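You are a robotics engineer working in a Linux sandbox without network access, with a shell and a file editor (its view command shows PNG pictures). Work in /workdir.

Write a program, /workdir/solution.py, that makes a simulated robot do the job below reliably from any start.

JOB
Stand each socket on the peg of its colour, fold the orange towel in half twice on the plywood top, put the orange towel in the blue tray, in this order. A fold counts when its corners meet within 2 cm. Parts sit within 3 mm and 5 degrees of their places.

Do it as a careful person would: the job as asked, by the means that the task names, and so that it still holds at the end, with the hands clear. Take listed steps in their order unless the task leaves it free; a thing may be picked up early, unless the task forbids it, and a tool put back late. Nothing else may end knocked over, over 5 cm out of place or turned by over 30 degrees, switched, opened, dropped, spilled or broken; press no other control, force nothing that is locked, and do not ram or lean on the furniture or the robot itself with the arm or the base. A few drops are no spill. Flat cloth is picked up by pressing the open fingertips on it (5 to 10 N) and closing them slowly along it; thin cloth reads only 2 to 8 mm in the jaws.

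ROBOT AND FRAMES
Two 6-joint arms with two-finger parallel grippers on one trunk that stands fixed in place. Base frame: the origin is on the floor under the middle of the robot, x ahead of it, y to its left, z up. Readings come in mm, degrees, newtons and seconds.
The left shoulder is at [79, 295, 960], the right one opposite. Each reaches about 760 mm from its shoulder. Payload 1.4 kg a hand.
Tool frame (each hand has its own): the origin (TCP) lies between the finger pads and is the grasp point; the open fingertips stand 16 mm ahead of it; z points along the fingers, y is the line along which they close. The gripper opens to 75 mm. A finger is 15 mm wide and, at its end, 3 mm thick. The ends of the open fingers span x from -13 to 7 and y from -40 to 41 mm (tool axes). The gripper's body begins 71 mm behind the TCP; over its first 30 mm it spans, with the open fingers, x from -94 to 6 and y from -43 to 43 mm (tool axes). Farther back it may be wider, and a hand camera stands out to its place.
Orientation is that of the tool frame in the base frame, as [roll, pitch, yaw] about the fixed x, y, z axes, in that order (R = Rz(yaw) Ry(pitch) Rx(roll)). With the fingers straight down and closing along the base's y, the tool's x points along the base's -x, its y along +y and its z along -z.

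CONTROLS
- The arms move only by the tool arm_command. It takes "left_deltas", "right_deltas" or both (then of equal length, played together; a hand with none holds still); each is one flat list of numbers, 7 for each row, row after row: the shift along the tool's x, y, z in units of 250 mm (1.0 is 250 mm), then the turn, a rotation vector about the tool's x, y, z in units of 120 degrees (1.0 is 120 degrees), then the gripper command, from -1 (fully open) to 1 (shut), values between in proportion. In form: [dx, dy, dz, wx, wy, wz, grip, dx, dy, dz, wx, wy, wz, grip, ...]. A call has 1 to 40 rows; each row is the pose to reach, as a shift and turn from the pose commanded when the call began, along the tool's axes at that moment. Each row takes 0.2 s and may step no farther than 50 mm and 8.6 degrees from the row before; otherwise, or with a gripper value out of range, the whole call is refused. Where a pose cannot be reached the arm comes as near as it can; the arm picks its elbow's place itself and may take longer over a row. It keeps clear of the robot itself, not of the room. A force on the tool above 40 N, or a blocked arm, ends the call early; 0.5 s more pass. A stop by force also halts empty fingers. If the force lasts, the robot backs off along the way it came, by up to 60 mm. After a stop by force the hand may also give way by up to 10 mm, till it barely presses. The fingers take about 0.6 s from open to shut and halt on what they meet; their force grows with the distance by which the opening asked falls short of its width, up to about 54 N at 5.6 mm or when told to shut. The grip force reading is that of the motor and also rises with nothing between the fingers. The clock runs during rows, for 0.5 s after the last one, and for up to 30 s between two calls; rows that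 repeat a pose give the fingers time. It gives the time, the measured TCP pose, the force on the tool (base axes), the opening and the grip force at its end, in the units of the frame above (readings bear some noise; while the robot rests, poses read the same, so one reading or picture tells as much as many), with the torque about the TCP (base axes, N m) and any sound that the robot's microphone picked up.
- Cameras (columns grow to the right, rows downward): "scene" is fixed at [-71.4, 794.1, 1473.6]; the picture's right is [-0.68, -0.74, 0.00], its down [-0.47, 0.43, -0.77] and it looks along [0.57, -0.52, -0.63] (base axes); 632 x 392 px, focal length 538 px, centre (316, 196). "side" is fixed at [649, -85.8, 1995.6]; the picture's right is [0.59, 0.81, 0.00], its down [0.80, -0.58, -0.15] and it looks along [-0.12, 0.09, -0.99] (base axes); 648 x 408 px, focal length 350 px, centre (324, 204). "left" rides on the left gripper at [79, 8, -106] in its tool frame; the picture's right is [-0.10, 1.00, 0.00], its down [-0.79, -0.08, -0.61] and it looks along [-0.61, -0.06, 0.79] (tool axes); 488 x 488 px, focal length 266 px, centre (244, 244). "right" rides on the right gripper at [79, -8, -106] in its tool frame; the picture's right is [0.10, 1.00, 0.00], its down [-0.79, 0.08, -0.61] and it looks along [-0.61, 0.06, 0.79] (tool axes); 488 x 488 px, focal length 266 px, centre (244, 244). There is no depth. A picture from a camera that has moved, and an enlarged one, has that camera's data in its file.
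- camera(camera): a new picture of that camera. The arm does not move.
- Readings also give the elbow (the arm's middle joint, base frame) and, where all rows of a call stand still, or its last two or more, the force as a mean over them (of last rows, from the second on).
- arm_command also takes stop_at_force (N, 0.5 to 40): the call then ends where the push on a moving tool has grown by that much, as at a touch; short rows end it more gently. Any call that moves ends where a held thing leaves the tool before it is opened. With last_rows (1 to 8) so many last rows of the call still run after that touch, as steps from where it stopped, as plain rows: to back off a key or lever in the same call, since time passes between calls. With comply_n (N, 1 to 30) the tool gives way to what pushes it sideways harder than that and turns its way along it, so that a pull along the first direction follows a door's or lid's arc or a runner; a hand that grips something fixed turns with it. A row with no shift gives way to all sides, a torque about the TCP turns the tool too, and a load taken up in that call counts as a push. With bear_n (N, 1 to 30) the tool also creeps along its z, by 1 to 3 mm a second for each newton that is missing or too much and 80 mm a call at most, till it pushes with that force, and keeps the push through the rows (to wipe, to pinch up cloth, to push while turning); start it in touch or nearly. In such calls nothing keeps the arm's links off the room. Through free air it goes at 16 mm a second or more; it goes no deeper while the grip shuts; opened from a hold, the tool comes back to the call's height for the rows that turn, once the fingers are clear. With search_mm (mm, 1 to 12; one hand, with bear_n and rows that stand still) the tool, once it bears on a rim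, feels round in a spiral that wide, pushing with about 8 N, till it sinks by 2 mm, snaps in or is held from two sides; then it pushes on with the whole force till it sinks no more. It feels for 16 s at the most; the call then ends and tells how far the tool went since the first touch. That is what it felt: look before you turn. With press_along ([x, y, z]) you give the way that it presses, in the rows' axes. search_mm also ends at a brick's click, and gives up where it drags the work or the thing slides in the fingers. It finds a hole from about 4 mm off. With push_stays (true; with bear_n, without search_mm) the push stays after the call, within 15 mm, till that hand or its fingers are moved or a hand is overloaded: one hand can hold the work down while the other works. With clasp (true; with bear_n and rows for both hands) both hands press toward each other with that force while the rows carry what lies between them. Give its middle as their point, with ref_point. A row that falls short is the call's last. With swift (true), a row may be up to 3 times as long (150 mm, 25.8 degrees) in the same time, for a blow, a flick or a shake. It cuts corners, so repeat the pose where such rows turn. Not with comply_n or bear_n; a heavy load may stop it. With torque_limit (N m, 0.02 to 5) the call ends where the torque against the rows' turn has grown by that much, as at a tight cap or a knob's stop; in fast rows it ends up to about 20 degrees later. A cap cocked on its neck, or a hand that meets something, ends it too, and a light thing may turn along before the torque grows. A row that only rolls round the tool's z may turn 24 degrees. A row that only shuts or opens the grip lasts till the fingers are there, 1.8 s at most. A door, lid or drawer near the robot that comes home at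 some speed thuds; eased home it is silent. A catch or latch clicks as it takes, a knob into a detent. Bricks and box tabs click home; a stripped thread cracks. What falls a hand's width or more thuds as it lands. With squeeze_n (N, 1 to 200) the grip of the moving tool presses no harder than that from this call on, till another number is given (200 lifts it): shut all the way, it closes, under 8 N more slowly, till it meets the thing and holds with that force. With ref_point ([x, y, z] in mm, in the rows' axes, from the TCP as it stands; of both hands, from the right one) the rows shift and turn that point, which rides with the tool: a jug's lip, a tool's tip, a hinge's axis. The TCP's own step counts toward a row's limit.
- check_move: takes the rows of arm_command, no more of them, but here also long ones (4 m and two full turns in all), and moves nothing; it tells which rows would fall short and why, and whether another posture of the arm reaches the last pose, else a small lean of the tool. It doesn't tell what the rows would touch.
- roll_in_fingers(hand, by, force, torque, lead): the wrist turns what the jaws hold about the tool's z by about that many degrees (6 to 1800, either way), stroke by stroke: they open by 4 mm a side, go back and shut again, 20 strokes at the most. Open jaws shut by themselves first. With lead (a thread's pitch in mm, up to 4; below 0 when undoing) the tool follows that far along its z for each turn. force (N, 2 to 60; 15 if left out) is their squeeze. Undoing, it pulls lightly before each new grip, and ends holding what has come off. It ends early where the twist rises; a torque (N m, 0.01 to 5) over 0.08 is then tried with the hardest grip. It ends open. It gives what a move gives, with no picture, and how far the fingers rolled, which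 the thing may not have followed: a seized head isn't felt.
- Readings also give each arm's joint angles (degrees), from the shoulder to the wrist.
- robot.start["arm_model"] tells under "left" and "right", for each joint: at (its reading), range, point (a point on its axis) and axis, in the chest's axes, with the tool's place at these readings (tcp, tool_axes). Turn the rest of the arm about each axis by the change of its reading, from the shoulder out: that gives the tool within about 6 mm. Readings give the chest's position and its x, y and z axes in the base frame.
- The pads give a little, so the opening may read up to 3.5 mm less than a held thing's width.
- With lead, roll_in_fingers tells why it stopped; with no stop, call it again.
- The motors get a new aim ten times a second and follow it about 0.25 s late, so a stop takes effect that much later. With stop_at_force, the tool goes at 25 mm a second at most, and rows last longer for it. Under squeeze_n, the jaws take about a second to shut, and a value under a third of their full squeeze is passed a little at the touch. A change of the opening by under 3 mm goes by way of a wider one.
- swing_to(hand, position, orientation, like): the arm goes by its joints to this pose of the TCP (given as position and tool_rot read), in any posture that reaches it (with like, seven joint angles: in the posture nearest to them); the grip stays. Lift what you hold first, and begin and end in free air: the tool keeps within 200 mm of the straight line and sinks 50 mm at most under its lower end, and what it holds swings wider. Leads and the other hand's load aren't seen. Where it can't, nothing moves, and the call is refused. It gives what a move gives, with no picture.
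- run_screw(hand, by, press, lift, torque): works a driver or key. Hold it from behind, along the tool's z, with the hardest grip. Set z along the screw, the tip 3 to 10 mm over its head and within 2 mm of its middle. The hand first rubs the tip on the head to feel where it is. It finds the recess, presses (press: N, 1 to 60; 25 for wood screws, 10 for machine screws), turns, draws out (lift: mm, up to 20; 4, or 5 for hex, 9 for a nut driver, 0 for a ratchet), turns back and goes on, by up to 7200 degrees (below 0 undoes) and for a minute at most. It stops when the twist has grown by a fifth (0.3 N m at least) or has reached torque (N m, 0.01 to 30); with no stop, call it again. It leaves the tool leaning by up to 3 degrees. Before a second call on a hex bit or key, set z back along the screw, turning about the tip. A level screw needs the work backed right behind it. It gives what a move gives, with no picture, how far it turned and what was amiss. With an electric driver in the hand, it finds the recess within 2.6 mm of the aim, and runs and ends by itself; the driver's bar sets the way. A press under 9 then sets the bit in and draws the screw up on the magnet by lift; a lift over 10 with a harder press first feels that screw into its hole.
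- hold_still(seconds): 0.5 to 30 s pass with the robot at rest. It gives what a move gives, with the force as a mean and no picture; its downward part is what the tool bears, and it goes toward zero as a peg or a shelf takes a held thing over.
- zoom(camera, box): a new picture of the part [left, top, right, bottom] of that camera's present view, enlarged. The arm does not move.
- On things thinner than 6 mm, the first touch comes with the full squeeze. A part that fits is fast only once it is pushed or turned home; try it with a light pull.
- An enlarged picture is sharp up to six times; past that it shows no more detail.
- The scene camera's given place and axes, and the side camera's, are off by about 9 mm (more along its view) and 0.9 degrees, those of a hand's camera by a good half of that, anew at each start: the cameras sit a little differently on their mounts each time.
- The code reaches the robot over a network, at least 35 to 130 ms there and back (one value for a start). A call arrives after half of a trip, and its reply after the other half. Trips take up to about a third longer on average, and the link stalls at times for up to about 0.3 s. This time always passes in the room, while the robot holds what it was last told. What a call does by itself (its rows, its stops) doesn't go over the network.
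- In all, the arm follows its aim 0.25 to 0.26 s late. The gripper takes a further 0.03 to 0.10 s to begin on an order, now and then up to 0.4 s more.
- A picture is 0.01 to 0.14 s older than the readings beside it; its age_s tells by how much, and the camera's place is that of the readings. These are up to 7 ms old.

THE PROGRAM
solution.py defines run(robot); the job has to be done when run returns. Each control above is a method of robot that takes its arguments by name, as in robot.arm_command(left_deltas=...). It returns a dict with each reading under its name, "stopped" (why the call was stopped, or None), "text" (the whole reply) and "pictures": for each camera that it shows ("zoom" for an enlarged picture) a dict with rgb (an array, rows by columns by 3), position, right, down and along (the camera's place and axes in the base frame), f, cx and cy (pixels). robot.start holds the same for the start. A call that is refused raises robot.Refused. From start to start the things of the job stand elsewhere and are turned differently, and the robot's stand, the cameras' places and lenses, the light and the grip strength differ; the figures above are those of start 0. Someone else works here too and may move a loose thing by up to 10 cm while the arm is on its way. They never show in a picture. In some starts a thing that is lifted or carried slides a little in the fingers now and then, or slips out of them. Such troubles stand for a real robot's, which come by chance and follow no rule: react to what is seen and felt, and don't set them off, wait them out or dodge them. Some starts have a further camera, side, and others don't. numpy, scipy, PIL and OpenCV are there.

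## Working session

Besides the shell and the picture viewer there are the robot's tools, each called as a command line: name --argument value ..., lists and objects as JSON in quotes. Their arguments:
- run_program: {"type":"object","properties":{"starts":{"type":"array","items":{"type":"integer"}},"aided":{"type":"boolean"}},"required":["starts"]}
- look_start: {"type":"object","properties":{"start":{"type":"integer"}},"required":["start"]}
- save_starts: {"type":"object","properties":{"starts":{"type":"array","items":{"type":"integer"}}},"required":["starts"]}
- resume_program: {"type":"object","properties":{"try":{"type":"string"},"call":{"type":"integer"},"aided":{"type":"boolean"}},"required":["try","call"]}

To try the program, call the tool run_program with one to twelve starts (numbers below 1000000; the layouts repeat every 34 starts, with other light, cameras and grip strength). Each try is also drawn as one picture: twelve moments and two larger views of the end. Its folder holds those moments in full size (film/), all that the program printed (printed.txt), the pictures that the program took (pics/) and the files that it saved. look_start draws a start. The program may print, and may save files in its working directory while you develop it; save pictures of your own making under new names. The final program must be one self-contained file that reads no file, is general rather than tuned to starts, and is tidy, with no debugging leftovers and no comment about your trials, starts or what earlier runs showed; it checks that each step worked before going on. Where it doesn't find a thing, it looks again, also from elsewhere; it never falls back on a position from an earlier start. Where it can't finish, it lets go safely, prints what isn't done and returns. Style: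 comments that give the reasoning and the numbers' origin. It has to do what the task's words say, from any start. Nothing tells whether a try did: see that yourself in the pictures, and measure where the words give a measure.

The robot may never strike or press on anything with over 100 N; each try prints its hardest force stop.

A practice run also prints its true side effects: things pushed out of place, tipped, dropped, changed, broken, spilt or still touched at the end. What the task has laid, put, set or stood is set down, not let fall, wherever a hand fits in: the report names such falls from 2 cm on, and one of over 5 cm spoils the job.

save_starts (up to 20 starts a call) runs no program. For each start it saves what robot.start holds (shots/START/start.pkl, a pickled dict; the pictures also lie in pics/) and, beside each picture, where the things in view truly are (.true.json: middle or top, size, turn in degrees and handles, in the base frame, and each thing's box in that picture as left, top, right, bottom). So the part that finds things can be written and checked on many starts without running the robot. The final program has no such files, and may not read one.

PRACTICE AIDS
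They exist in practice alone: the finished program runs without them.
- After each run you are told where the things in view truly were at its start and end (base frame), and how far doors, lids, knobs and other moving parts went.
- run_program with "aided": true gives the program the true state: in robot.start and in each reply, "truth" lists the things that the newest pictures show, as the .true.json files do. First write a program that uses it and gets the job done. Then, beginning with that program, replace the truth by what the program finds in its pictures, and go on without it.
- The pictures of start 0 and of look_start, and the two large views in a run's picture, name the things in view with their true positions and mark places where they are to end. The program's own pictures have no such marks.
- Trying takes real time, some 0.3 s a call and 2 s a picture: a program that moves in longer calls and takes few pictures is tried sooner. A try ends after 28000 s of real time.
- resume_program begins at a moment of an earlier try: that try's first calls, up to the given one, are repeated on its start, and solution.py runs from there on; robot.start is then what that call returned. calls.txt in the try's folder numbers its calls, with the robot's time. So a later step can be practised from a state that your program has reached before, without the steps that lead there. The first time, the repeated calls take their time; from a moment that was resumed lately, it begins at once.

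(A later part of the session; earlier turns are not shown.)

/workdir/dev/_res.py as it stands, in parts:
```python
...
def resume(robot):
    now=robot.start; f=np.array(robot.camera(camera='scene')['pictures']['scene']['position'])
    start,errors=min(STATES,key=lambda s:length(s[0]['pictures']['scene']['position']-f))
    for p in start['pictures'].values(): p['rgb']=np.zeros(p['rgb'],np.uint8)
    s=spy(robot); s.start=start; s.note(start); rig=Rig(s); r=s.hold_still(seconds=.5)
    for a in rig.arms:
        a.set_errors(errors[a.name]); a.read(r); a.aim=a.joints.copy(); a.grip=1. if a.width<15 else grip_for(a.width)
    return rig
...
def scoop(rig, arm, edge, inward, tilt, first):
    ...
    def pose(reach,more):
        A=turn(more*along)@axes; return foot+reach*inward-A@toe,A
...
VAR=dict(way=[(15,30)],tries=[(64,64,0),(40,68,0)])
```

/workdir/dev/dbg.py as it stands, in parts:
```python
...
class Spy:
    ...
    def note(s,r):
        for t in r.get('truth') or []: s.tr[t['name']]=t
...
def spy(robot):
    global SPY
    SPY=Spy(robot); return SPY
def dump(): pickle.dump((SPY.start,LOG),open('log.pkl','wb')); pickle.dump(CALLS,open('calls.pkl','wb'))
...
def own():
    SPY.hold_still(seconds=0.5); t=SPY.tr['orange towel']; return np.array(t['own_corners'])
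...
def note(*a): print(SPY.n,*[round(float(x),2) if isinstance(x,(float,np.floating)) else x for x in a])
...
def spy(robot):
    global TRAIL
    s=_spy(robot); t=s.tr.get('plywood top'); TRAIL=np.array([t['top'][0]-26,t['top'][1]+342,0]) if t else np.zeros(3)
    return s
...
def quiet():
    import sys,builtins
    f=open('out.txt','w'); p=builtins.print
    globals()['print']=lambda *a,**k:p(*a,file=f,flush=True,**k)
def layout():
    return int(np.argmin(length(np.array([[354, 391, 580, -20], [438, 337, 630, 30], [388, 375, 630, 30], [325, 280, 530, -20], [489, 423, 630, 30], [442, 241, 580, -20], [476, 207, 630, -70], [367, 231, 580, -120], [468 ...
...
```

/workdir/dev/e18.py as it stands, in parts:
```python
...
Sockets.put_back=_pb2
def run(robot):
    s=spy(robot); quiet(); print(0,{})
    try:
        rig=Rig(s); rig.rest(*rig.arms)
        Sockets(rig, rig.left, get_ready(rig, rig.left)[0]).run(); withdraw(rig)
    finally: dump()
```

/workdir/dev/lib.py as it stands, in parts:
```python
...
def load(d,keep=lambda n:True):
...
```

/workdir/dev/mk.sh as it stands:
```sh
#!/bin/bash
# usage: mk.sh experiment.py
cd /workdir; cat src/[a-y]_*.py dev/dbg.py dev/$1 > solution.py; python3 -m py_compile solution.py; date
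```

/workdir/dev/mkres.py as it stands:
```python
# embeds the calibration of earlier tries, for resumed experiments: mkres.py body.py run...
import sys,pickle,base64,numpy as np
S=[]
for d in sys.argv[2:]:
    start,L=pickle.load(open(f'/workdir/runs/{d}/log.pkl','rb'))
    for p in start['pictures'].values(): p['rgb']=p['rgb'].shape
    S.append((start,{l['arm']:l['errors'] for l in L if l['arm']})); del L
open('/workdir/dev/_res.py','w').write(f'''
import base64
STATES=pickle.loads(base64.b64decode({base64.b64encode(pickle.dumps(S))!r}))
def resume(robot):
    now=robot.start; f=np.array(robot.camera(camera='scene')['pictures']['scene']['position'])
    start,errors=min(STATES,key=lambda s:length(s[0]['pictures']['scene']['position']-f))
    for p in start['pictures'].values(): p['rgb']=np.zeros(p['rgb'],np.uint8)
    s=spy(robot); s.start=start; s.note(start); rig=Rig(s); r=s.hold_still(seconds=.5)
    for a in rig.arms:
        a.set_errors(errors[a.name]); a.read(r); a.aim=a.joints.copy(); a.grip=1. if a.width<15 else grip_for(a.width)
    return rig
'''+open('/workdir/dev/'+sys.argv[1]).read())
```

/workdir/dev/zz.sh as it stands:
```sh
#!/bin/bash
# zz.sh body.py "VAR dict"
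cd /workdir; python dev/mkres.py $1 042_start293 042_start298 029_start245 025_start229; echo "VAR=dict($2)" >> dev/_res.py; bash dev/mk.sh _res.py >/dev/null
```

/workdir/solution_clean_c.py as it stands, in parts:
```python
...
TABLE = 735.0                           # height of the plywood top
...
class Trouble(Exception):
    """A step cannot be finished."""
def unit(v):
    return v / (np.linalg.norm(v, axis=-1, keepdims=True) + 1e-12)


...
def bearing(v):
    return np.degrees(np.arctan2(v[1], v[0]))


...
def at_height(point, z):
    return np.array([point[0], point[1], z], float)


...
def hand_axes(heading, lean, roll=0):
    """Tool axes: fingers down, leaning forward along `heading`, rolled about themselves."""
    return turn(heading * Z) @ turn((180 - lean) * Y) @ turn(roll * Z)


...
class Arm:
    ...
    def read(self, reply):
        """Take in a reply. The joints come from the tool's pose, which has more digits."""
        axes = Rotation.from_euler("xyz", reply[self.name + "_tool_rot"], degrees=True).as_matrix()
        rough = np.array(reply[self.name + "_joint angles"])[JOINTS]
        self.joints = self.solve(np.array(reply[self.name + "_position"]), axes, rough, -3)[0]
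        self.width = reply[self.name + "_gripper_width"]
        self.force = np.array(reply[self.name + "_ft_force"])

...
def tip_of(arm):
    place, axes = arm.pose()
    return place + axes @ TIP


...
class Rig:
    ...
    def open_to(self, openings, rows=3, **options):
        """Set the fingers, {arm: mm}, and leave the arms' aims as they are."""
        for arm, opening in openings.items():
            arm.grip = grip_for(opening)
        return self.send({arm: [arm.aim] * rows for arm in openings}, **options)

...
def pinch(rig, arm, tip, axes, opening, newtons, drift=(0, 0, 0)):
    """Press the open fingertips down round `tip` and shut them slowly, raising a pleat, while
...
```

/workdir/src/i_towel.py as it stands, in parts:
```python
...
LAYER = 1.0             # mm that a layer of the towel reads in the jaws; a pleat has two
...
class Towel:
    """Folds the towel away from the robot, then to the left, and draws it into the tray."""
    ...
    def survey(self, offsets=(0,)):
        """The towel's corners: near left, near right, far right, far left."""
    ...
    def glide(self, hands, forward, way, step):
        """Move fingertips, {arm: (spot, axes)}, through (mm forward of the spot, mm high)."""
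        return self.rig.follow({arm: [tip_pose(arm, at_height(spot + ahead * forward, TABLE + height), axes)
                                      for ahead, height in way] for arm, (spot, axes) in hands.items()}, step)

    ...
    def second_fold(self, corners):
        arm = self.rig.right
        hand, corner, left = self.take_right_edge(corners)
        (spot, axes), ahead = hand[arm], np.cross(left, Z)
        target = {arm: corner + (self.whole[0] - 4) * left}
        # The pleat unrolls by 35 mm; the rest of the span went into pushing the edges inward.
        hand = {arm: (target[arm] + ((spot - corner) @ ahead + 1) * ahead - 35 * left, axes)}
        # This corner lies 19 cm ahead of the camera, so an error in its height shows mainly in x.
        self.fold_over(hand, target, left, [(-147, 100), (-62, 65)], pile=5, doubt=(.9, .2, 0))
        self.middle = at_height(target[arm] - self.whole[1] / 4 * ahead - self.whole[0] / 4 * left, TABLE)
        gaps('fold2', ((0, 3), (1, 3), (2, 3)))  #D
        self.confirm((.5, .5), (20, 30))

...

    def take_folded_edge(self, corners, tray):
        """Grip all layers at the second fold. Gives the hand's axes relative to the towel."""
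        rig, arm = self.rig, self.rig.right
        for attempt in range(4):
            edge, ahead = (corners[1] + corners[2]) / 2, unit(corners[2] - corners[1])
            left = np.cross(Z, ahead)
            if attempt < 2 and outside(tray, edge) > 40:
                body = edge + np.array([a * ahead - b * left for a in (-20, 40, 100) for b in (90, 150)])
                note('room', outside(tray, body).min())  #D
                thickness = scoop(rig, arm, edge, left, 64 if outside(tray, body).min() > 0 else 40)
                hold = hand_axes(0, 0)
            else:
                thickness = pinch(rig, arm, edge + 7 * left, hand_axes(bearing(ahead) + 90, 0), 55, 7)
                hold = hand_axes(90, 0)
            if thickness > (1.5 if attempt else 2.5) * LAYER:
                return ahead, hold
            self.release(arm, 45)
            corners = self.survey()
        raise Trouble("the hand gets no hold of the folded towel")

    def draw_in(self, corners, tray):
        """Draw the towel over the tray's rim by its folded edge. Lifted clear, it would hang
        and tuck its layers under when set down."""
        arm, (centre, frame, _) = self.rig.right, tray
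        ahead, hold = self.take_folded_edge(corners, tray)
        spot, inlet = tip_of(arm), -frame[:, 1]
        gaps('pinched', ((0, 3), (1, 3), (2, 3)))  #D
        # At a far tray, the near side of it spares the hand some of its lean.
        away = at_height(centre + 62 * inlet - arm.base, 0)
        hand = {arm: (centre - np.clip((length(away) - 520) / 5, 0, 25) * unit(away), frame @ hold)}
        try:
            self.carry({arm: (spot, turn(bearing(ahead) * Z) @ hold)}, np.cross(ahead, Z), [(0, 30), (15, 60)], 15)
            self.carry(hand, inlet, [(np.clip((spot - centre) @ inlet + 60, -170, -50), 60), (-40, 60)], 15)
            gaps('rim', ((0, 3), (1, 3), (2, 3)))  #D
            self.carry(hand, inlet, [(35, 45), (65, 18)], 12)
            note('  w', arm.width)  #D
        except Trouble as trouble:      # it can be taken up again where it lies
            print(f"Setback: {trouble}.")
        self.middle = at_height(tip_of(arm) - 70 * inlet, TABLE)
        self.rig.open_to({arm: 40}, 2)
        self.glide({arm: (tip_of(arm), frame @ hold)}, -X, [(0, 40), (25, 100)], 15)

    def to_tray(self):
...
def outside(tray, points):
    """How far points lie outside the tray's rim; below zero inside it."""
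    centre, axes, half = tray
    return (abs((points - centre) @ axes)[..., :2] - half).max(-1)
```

View /workdir/view/a.png

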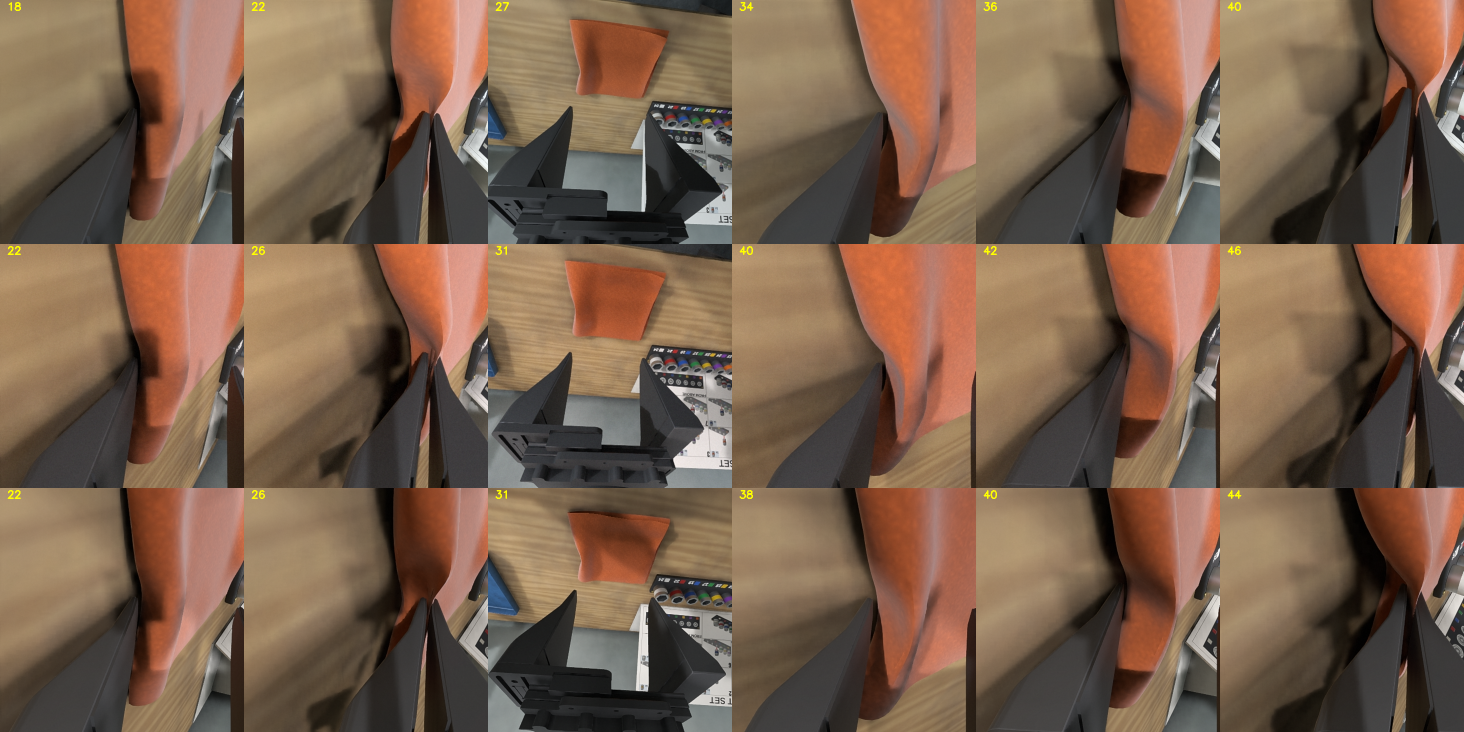

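```bash
cd /workdir && grep -n "\[[0-9]* [a-z]" runs/063*/out.txt; python - <<'E'
import pickle,glob,numpy as np
np.set_printoptions(precision=2,suppress=True,linewidth=200)
C=pickle.load(open(glob.glob('/workdir/runs/063*/calls.pkl')[0],'rb'))
for i,(n,k,kw,r) in enumerate(C):
    if r.get('stopped'):
        for n,k,kw,r in C[i-2:i+2]:
            print(n,k,{a:r.get(a) for a in ('t','right_position','right_tool_rot','right_ft_force','right_gripper_width','right_joint angles','stopped')})
            if 'right_deltas' in kw: d=np.reshape(kw['right_deltas'],(-1,7))*[250,250,250,120,120,120,1]; print(len(d),d[0],d[-1])
E
```

```text
7:  [17 row 9 (right hand): the force on the tool passed its limit at 40 N (the readings are from after the stop)]
15 arm_command {'t': 368.9, 'right_position': [430.2, -104.1, 763.9], 'right_tool_rot': [116.7, 1.1, -179.8], 'right_ft_force': [-2.6, -0.2, 1.7], 'right_gripper_width': 50.0, 'right_joint angles': [6.5, 56.1, 0.0, 98.5, 11.9, 27.5, 13.9], 'stopped': None}
5 [ 0.19 -3.02  1.67 -0.45  0.04 -0.36 -0.33] [  1.45 -19.02   9.02  -1.31   0.24  -0.56  -0.33]
16 arm_command {'t': 370.1, 'right_position': [430.1, -104.2, 763.5], 'right_tool_rot': [116.8, 1.1, -179.9], 'right_ft_force': [0.9, -0.2, 3.3], 'right_gripper_width': 49.8, 'right_joint angles': [6.6, 56.2, 0.0, 98.5, 11.9, 27.6, 14.0], 'stopped': None}
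3 [ 3.72 -5.6   0.58  1.47  0.16  0.57 -0.33] [  7.57 -11.18   1.01   2.94   0.34   1.13  -0.33]
17 arm_command {'t': 372.8, 'right_position': [431.6, -71.7, 764.5], 'right_tool_rot': [116.5, 1.2, 179.8], 'right_ft_force': [-1.2, 0.8, 0.4], 'right_gripper_width': 50.0, 'right_joint angles': [10.8, 56.0, 0.0, 100.0, 2.0, 28.8, 23.4], 'stopped': 'stopped in row 9 (right hand): the force on the tool passed its limit at 40 N (the readings are from after the stop); the commanded pose is now the measured one'}
9 [-6.87  6.74 -0.42 -1.7  -0.55 -1.07 -0.33] [-0.99 23.93 33.29 -1.6  -0.02  0.34 -0.33]
18 zoom {'t': None, 'right_position': None, 'right_tool_rot': None, 'right_ft_force': None, 'right_gripper_width': None, 'right_joint angles': None, 'stopped': None}
```

```bash
cd /workdir && cp -r src src_042 && python - <<'E'
s=open('src/i_towel.py').read()
a=s.index('    def take_folded_edge('); b=s.index('    def draw_in(')
s=s[:a]+'''    def take_folded_edge(self, corners, tray):
        """Grip all layers at the second fold. Gives the hand's axes relative to the towel.

        A thin hold has only the fold's crest, and would draw the top half off the lower one.
        Lifting the crest bends the fold's foot up, so that the next try gets under it.
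        """
        rig, arm = self.rig, self.rig.right
        for layers in VAR['least']:
            edge, ahead = (corners[1] + corners[2]) / 2, unit(corners[2] - corners[1])
            left = np.cross(Z, ahead)
            if outside(tray, edge) > 40:
                body = edge + np.array([a * ahead - b * left for a in (-20, 40, 100) for b in (90, 150)])
                note('room', outside(tray, body).min())  #D
                thickness = scoop(rig, arm, edge, left, 64 if outside(tray, body).min() > 0 else 40)
                hold = hand_axes(0, 0)
            else:
                thickness = pinch(rig, arm, edge + 7 * left, hand_axes(bearing(ahead) + 90, 0), 55, 7)
                hold = hand_axes(90, 0)
            if thickness > layers * LAYER:
                return ahead, hold
            hand = {arm: (tip_of(arm), arm.pose()[1])}
            self.glide(hand, left, [(15, 52)], 6)
            rig.open_to({arm: 45}, 4)
            self.glide(hand, left, [(-10, 57), (-10, 85)], 15)
            corners = self.survey()
        raise Trouble("the hand gets no hold of the folded towel")

'''+s[b:]
s=s.replace("* ahead - 35 * left, axes)}","* ahead - VAR['lay'] * left, axes)}")
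open('src/i_towel.py','w').write(s)
open('dev/z7.py','w').write('''
def run(robot):
    rig=resume(robot); arm=rig.right; quiet(); print(VAR)
    try:
        c=own(); t=Towel(rig,at_height(SPY.tr['orange towel']['centre'],TABLE)); t.whole=np.array([368,316,368,316])
        t.to_tray()
    finally: dump()
''')
E
bash dev/zz.sh z7.py "least=(3.4,3.4,1.5,1.5)"; cat dev/e16.py dev/e18.py | head -50
```

```text
STARTS=list(range(148,160))
_run=run; _srun=Sockets.run
def stage(S,k):
    # practice only: leave one socket in an awkward posture
    rig,arm=S.rig,S.arm; index=[2,0,6,4,1,5,3,6,0,2,5,4][k]; kind=['beside','flip','on','flip'][k%4]; note('STAGE',kind,index)
    for i in range(7):
        if i!=index: S.seat(i,False)
    S.survey(index); foot=S.loose[index]
    for h in sorted(range(-90,91,15),key=abs):
        g=foot+28*Z,hand_axes(h,38)
        if S.has_room(index,*g): S.swing(index,g,foot,Z,-22); break
    for _ in range(3):
        S.survey(index); spot=S.loose[index]
        if S.posture[index]!=FALLEN: break
        foot,axis,score=lying_socket(rig.look_at(arm,spot+12*Z,230,-5,zoom=2),index,spot,45,S.rail)
        if kind=='flip':
            keep=lying_socket; globals()['lying_socket']=lambda *a:(foot+38*axis,-axis,1)
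            try: S.stand_up(index)
            finally: globals()['lying_socket']=keep
        else:
            h=wrap(bearing(axis),180); place=foot+19*axis+9*Z
            to=S.rail.spot(-41-RADIUS[index],PEG_Y[index])+(RADIUS[index]+16)*Z if kind=='beside' else S.rail.spot(-29,PEG_Y[index])+(RADIUS[index]+21)*Z
            S.shift(index,(place,hand_axes(h,5)),(to,hand_axes(88*(1 if k%8<4 else -1),5))); break
    note('STAGED',SPY.tr[COLOURS[index]+' banded socket']); S.loose={}
def srun(S):
    try: K in(2,6) and stage(S,K)
    except Exception:
        import traceback; print(traceback.format_exc())
    try: _srun(S)
    except Exception:
        import traceback; print(traceback.format_exc())
Sockets.run=srun
def run(robot):
    global VAR,K
    s=spy(robot); quiet()
    K=k=([x%34 for x in STARTS]+[layout()]).index(layout())%12
    VAR=dict(bias=9,tilt2=4.1,bad=14*(k%4==3)); print(k,VAR)
    try: _run(s)
    finally: dump()
_see=Sockets.see_held; _done=set()
def _fake(self,index):
    over=_see(self,index)
    if self.upright_lean()>17 and index in (0,2,5,6) and index not in _done:
        _done.add(index); self.axis=turn(-30*Y)@self.axis if (turn(-30*Y)@self.axis)[0]<self.axis[0] else turn(30*Y)@self.axis
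        note('FAKE',self.upright_lean())
    return over
Sockets.see_held=_fake
_pb=Sockets.put_back
def _pb2(self,index,g):
    _pb(self,index,g); note('put back',self.arm.pose()[0]+self.arm.pose()[1]@self.foot-self.loose[index],self.arm.force,self.arm.pose()[1][2])
```

resume_program --try "042_start298" --call 223 --aided true

```text
start 298: the program ran to its end; ended at 437 s after 49 calls; force stops 0; side effects: none; picture: runs/066_start298/film.png
truly, at the start (base frame, mm): orange banded socket middle [466.0, 400.0, 754.0], turned 17.0 degrees; purple banded socket middle [465.0, 340.0, 754.0], turned -66.0 degrees; yellow banded socket middle [484.0, 136.0, 754.0], turned 27.0 degrees; green banded socket middle [464.0, 262.0, 754.0], turned -100.0 degrees; blue banded socket middle [395.0, 346.0, 754.0], turned -134.0 degrees; red banded socket middle [369.0, 239.0, 754.0], turned -68.0 degrees; white banded socket middle [419.0, 163.0, 754.0], turned 169.0 degrees; orange towel middle [530.0, -85.0, 736.0], its own corners [[350.0, 79.0, 736.0], [395.0, -288.0, 736.0], [710.0, -250.0, 736.0], [664.0, 117.0, 736.0]], 99% lying open; plywood top top [580.0, -70.0, 735.0], turned -90.0 degrees; blue tray top [597.0, -482.0, 739.0], turned -100.0 degrees
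truly, at the end (base frame, mm): orange banded socket middle [554.0, 379.0, 766.0], turned 11.0 degrees; purple banded socket middle [553.0, 344.0, 766.0], turned -66.0 degrees; yellow banded socket middle [554.0, 309.0, 766.0], turned 49.0 degrees; green banded socket middle [555.0, 272.0, 766.0], turned -97.0 degrees; blue banded socket middle [554.0, 234.0, 766.0], turned -151.0 degrees; red banded socket middle [554.0, 194.0, 766.0], turned -66.0 degrees; white banded socket middle [554.0, 152.0, 766.0], turned 170.0 degrees; orange towel middle [590.0, -491.0, 744.0], its own corners [[692.0, -438.0, 742.0], [694.0, -442.0, 742.0], [693.0, -446.0, 745.0], [692.0, -426.0, 740.0]], 26% lying open; plywood top top [580.0, -70.0, 735.0], turned -90.0 degrees; blue tray top [597.0, -482.0, 739.0], turned -100.0 degrees; blue tray middle [597.0, -482.0, 750.0], turned -100.0 degrees; lid middle [605.0, -890.0, 814.0], turned -85.0 degrees; socket set leaflet middle [693.0, 339.0, 868.0], turned -91.0 degrees
```

resume_program --try "029_start245" --call 231 --aided true

```text
start 245: the program ran to its end; ended at 474 s after 69 calls; force stops 0; side effects: none; picture: runs/067_start245/film.png
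truly, at the start (base frame, mm): orange banded socket middle [367.0, 231.0, 754.0], turned -172.0 degrees; purple banded socket middle [397.0, 293.0, 754.0], turned -173.0 degrees; yellow banded socket middle [439.0, 382.0, 754.0], turned 86.0 degrees; green banded socket middle [494.0, 340.0, 754.0], turned -60.0 degrees; blue banded socket middle [416.0, 119.0, 754.0], turned -133.0 degrees; red banded socket middle [466.0, 200.0, 754.0], turned -31.0 degrees; white banded socket middle [499.0, 432.0, 754.0], turned 178.0 degrees; orange towel middle [530.0, -135.0, 736.0], its own corners [[350.0, 29.0, 736.0], [395.0, -338.0, 736.0], [710.0, -300.0, 736.0], [664.0, 68.0, 736.0]], 99% lying open; plywood top top [580.0, -120.0, 735.0], turned -90.0 degrees; blue tray top [545.0, -523.0, 739.0], turned -106.0 degrees
truly, at the end (base frame, mm): orange banded socket middle [554.0, 329.0, 766.0], turned -156.0 degrees; purple banded socket middle [553.0, 295.0, 766.0], turned -173.0 degrees; yellow banded socket middle [554.0, 259.0, 766.0], turned 68.0 degrees; green banded socket middle [554.0, 223.0, 766.0], turned -74.0 degrees; blue banded socket middle [554.0, 185.0, 766.0], turned -118.0 degrees; red banded socket middle [554.0, 145.0, 766.0], turned -33.0 degrees; white banded socket middle [554.0, 102.0, 766.0], turned 138.0 degrees; orange towel middle [551.0, -528.0, 744.0], its own corners [[659.0, -486.0, 742.0], [660.0, -486.0, 743.0], [659.0, -490.0, 746.0], [660.0, -487.0, 740.0]], 26% lying open; plywood top top [580.0, -120.0, 735.0], turned -90.0 degrees; blue tray top [545.0, -523.0, 739.0], turned -106.0 degrees; blue tray middle [545.0, -523.0, 750.0], turned -106.0 degrees; socket set leaflet middle [691.0, 292.0, 868.0], turned -91.0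 degrees; lid middle [605.0, -940.0, 814.0], turned -85.0 degrees
```

resume_program --try "025_start229" --call 250 --aided true

```text
start 229: the program ran to its end; ended at 495 s after 67 calls; force stops 0; side effects: none; picture: runs/068_start229/film.png
truly, at the start (base frame, mm): orange banded socket middle [402.0, 518.0, 754.0], turned 111.0 degrees; purple banded socket middle [375.0, 378.0, 754.0], turned 75.0 degrees; yellow banded socket middle [303.0, 423.0, 754.0], turned 161.0 degrees; green banded socket middle [298.0, 259.0, 754.0], turned -71.0 degrees; blue banded socket middle [247.0, 471.0, 754.0], turned 93.0 degrees; red banded socket middle [350.0, 286.0, 754.0], turned -24.0 degrees; white banded socket middle [356.0, 444.0, 754.0], turned 65.0 degrees; orange towel middle [430.0, 15.0, 736.0], its own corners [[250.0, 179.0, 736.0], [295.0, -188.0, 736.0], [610.0, -150.0, 736.0], [564.0, 217.0, 736.0]], 99% lying open; plywood top top [480.0, 30.0, 735.0], turned -90.0 degrees; blue tray top [503.0, -333.0, 739.0], turned -96.0 degrees; socket set leaflet middle [634.0, 435.0, 868.0], turned -90.0 degrees
truly, at the end (base frame, mm): orange banded socket middle [453.0, 479.0, 766.0], turned 100.0 degrees; purple banded socket middle [454.0, 445.0, 766.0], turned 82.0 degrees; yellow banded socket middle [453.0, 409.0, 766.0], turned 151.0 degrees; green banded socket middle [454.0, 373.0, 766.0], turned -51.0 degrees; blue banded socket middle [453.0, 334.0, 766.0], turned 38.0 degrees; red banded socket middle [454.0, 295.0, 766.0], turned -20.0 degrees; white banded socket middle [454.0, 252.0, 766.0], turned 7.0 degrees; orange towel middle [492.0, -353.0, 744.0], its own corners [[575.0, -275.0, 741.0],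 [580.0, -274.0, 742.0], [579.0, -276.0, 745.0], [578.0, -277.0, 740.0]], 25% lying open; plywood top top [480.0, 30.0, 735.0], turned -90.0 degrees; blue tray top [503.0, -333.0, 739.0], turned -96.0 degrees; blue tray middle [503.0, -333.0, 750.0], turned -96.0 degrees; socket set leaflet middle [634.0, 435.0, 868.0], turned -90.0 degrees
```

```bash
cd /workdir && for r in 066 067 068; do echo == $r; grep -hE "pinch r|GAP end|  w |\[[0-9]+ [a-z]" runs/$r*/out.txt; done
```

```text
== 066
11 GAP end [1 0 2] [ 2 -1  3] [ 5 -9  5] [503  92 736] 0.27 756.0
19   pinch right 2.2 [-4.7 40.2 -0.7]
32   pinch right 3.9 [ 4.1 37.  -2.6]
37   w 3.8
46 GAP end [  0 -12   2] [  2 -16   2] [  1 -20   5] [ 692 -426  740] 0.26 769.0
== 067
15 GAP end [-2 -2  2] [-1 -1  3] [ 0 -6  6] [501  46 736] 0.26 758.0
24   pinch right 2.1 [-8.8 33.8  1.8]
37   pinch right 3.3 [-3.1 37.9  1. ]
52   pinch right 8.4 [-4.  36.1  1.3]
57   w 8.4
66 GAP end [-1  1  2] [0 1 3] [-1 -3  6] [ 660 -487  740] 0.26 767.0
== 068
15 GAP end [-5  2  1] [ 0 -2  2] [ 0 -5  5] [450 196 736] 0.26 754.0
24   pinch right 3.0 [-0.3 36.9 -1.6]
37   pinch right 3.2 [-2.7 36.1 -4.1]
50   pinch right 3.0 [-1.4 37.6 -2.4]
55   w 3.0
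64 GAP end [-3  2  1] [2 3 2] [1 1 5] [ 578 -277  740] 0.25 766.0
```

```bash
cd /workdir && bash dev/zz.sh z7.py "least=(20,20,1.5,1.5)"
```

```text
(no output)
```

resume_program --try "042_start298" --call 223 --aided true

```text
start 298: the program ran to its end; ended at 466 s after 63 calls; force stops 0; side effects: none; picture: runs/069_start298/film.png
truly, at the start (base frame, mm): orange banded socket middle [466.0, 400.0, 754.0], turned 17.0 degrees; purple banded socket middle [465.0, 340.0, 754.0], turned -66.0 degrees; yellow banded socket middle [484.0, 136.0, 754.0], turned 27.0 degrees; green banded socket middle [464.0, 262.0, 754.0], turned -100.0 degrees; blue banded socket middle [395.0, 346.0, 754.0], turned -134.0 degrees; red banded socket middle [369.0, 239.0, 754.0], turned -68.0 degrees; white banded socket middle [419.0, 163.0, 754.0], turned 169.0 degrees; orange towel middle [530.0, -85.0, 736.0], its own corners [[350.0, 79.0, 736.0], [395.0, -288.0, 736.0], [710.0, -250.0, 736.0], [664.0, 117.0, 736.0]], 99% lying open; plywood top top [580.0, -70.0, 735.0], turned -90.0 degrees; blue tray top [597.0, -482.0, 739.0], turned -100.0 degrees
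truly, at the end (base frame, mm): orange banded socket middle [554.0, 379.0, 766.0], turned 11.0 degrees; purple banded socket middle [553.0, 344.0, 766.0], turned -66.0 degrees; yellow banded socket middle [554.0, 309.0, 766.0], turned 49.0 degrees; green banded socket middle [555.0, 272.0, 766.0], turned -97.0 degrees; blue banded socket middle [554.0, 234.0, 766.0], turned -151.0 degrees; red banded socket middle [554.0, 194.0, 766.0], turned -66.0 degrees; white banded socket middle [554.0, 152.0, 766.0], turned 170.0 degrees; orange towel middle [593.0, -496.0, 744.0], its own corners [[691.0, -431.0, 742.0], [693.0, -434.0, 742.0], [693.0, -441.0, 745.0], [690.0, -431.0, 740.0]], 26% lying open; plywood top top [580.0, -70.0, 735.0], turned -90.0 degrees; blue tray top [597.0, -482.0, 739.0], turned -100.0 degrees; blue tray middle [597.0, -482.0, 750.0], turned -100.0 degrees; lid middle [605.0, -890.0, 814.0], turned -85.0 degrees; socket set leaflet middle [693.0, 339.0, 868.0], turned -91.0 degrees
```

resume_program --try "042_start293" --call 234 --aided true

```text
start 293: the program ran to its end; ended at 478 s after 67 calls; force stops 0; side effects: none; picture: runs/070_start293/film.png
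truly, at the start (base frame, mm): orange banded socket middle [457.0, 336.0, 754.0], turned -82.0 degrees; purple banded socket middle [360.0, 496.0, 754.0], turned 116.0 degrees; yellow banded socket middle [373.0, 261.0, 754.0], turned -10.0 degrees; green banded socket middle [429.0, 522.0, 754.0], turned 172.0 degrees; blue banded socket middle [376.0, 372.0, 754.0], turned 98.0 degrees; red banded socket middle [371.0, 314.0, 754.0], turned 92.0 degrees; white banded socket middle [534.0, 548.0, 754.0], turned 127.0 degrees; orange towel middle [530.0, 15.0, 736.0], its own corners [[350.0, 179.0, 736.0], [395.0, -188.0, 736.0], [710.0, -150.0, 736.0], [664.0, 217.0, 736.0]], 99% lying open; plywood top top [580.0, 30.0, 735.0], turned -90.0 degrees; blue tray top [579.0, -394.0, 739.0], turned -95.0 degrees; socket set leaflet middle [724.0, 439.0, 868.0], turned -92.0 degrees
truly, at the end (base frame, mm): orange banded socket middle [554.0, 479.0, 766.0], turned -66.0 degrees; purple banded socket middle [554.0, 445.0, 766.0], turned 98.0 degrees; yellow banded socket middle [555.0, 409.0, 766.0], turned 10.0 degrees; green banded socket middle [554.0, 372.0, 766.0], turned 150.0 degrees; blue banded socket middle [554.0, 335.0, 766.0], turned 89.0 degrees; red banded socket middle [554.0, 295.0, 766.0], turned 92.0 degrees; white banded socket middle [555.0, 252.0, 766.0], turned 94.0 degrees; orange towel middle [571.0, -401.0, 744.0], its own corners [[662.0, -333.0, 742.0], [665.0, -334.0, 743.0], [665.0, -337.0, 745.0], [662.0, -321.0, 740.0]], 26% lying open; plywood top top [580.0, 30.0, 735.0], turned -90.0 degrees; blue tray top [579.0, -394.0, 739.0], turned -95.0 degrees; blue tray middle [579.0, -394.0, 750.0], turned -95.0 degrees; lid middle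 [605.0, -790.0, 814.0], turned -85.0 degrees
```

```bash
cd /workdir && for r in 069 070; do echo == $r; grep -hE "pinch r|GAP end|  w |\[[0-9]+ [a-z]" runs/$r*/out.txt; done; python dev/sh.py 5 .7 "066*=-1" "067*=-1" "068*=-1" "069*=-1" "070*=-1"; cat src/f_survey.py | tail -62
```

```text
== 069
11 GAP end [1 0 2] [ 2 -1  3] [ 5 -9  5] [503  92 736] 0.27 756.0
19   pinch right 2.4 [-6.8 39.8 -4.9]
32   pinch right 3.1 [ 3.5 37.3 -2.1]
46   pinch right 3.8 [ 1.6 38.2 -0.9]
51   w 3.7
60 GAP end [1 0 2] [ 3 -3  2] [  3 -10   5] [ 690 -431  740] 0.26 768.0
== 070
15 GAP end [-6  4  1] [-4  4  3] [-2 -1  5] [504 196 736] 0.25 760.0
23   pinch right 11.2 [ 0.2 36.6 -4.7]
36   pinch right 3.0 [ 1.9 36.5 -1.9]
50   pinch right 3.3 [-1.2 39.4 -3.4]
55   w 3.0
64 GAP end [  0 -12   2] [  3 -13   3] [  3 -16   5] [ 662 -321  740] 0.26 769.0

def name_corners(view, known):
    """The towel's corners in a view, named after the nearest of those seen so far."""
    seen = {}
    for pixel in corner_pixels(view):
        place = view.cast(pixel, TABLE + 1.5)
        if not known or length(np.array(known) - place).min() > 120:
            known.append(place)
        seen["corner", int(length(np.array(known) - place).argmin()), TABLE + 1.5] = pixel
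    return seen


def sight_towel(rig, arm, towel):
    """The towel's corners from many sides: sightings for `calibrate`, and no rail."""
    views = [rig.look_at(arm, towel, distance, lean, swing * arm.side, 0, 20)
             for distance, lean, swing in ((400, 20, -25), (420, 25, 30), (440, 0, 0))]
    near, known = towel + [-150, 170 * arm.side, 0], []         # about the nearest corner
    for distance, lean, roll in ((330, 0, 0), (220, 25, 0), (220, 0, -50), (210, 0, 70)):
        views.append(rig.look_at(arm, near, distance, lean, 0, roll * arm.side))
    return [(view, name_corners(view, known)) for view in views], None


def find_rail(rig, arm):
    for view in look_round(rig, arm):
        labels = find_labels(view)
        if labels:
            view = rig.look_at(arm, rail_from(view, labels).labels[3], 340, 15)
            labels = find_labels(view)
        if len(labels) >= 5:
            return rail_from(view, labels)
    raise Trouble("the peg rail is nowhere to be seen")


def sight_rail(rig, arm):
    """The rail's labels from many sides: sightings for `calibrate`, and the rail roughly."""
    rail, sightings = find_rail(rig, arm), []
    # Leaning forward keeps the wrist, whose error is not yet known, well off its end stop.
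    for label, distance, lean, swing, roll, above in (
            (3, 340, 15, 0, 0, 24), (3, 270, 20, 0, 45, 24), (1, 210, 25, -25, 0, 24),
            (5, 210, 25, 25, 0, 24), (3, 270, 20, 0, -45, 24), (5, 330, 25, 25, 0, 12),
            (1, 330, 25, -25, 0, 12)):
        view = rig.look_at(arm, rail.labels[label], distance, lean, swing, roll, above)
        sightings.append((view, {("label", k): pixel for k, pixel in find_labels(view).items()}))
    return sightings, rail


def get_ready(rig, arm):
    """Calibrate an arm where it needs to be most exact: the left one on the rail, the right
    one on the towel. Gives the rail and the towel's middle."""
    for limit in 1.2, 2, 4:             # a sound fit is off by under one standard deviation
        arm.set_errors(np.zeros(13))
        towel = find_roughly(rig, arm, cloth_mask, TOWEL_AREA, "towel")
        tips = see_fingertips(rig, arm, towel)
        sightings, rail = sight_rail(rig, arm) if arm is rig.left else sight_towel(rig, arm, towel)
        sightings = [(view, seen) for view, seen in sightings if seen]
        rail, misfit = calibrate(arm, tips, sightings, rail)
        note('rail' if arm is rig.left else 'cal', [len(s[1]) for s in sightings], arm.errors, misfit)  #D
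        if len(sightings) >= 4 and misfit < limit:
            return rail, towel
    raise Trouble(f"the {arm.name} hand's pictures do not agree with each other")
```

View /workdir/view/a.png

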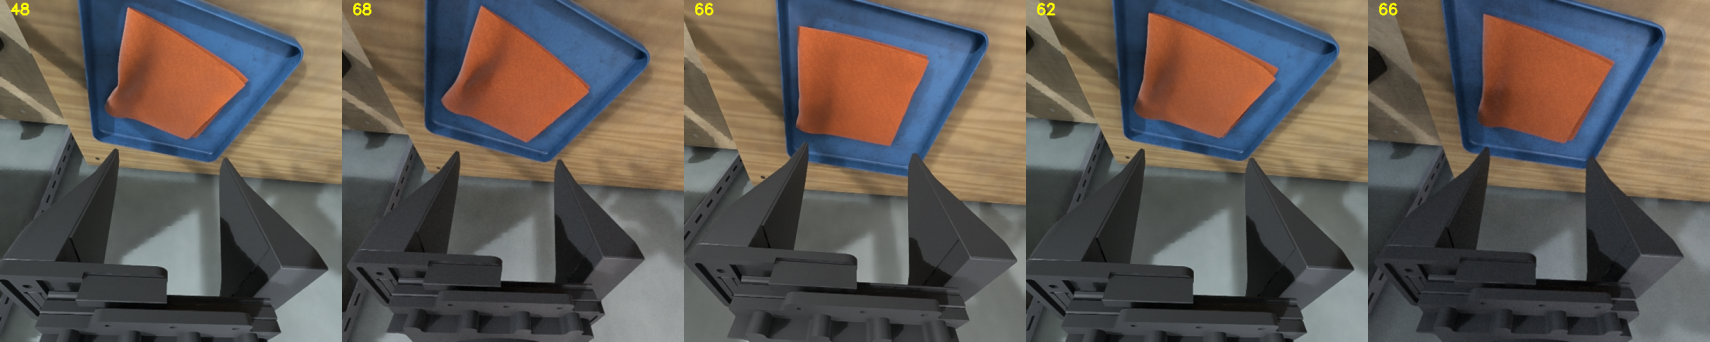

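```bash
cd /workdir && cat > dev/e19.py <<'E'
_run=run
def run(robot):
    global VAR
    s=spy(robot); quiet(); VAR=dict(least=(3.3,4.5,1.5,1.5),lay=[30,26,22][layout()%3]); print(0,VAR)
    try: _run(s)
    finally: dump()
E
bash dev/mk.sh e19.py; cat > dev/g2.sh <<'E'
#!/bin/bash
cd /workdir; for d in runs/$1*; do echo "$(basename $d) $(head -1 $d/out.txt | grep -o "lay.*") | $(grep -h 'GAP fold2' $d/out.txt | cut -d' ' -f4- | sed 's/\[ *[0-9]\{3\}.*\] //') | W $(sed -n '/GAP fold2/,$p' $d/out.txt | grep ' pinch ' | awk '{printf "%s ",$4}') | $(grep -h 'GAP end' $d/out.txt | tail -1| cut -d' ' -f4-| sed 's/\[ [0-9]\{3\}.*\] //') $(grep -hE 'Setback|Stopped|done|limit' $d/out.txt | tr '\n' ' ')"; done | sed 's/  */ /g'
E
df -h /workdir | tail -1
```

```text
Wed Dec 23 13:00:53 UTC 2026
/dev/vda        252G   20G   62G  24% /
```

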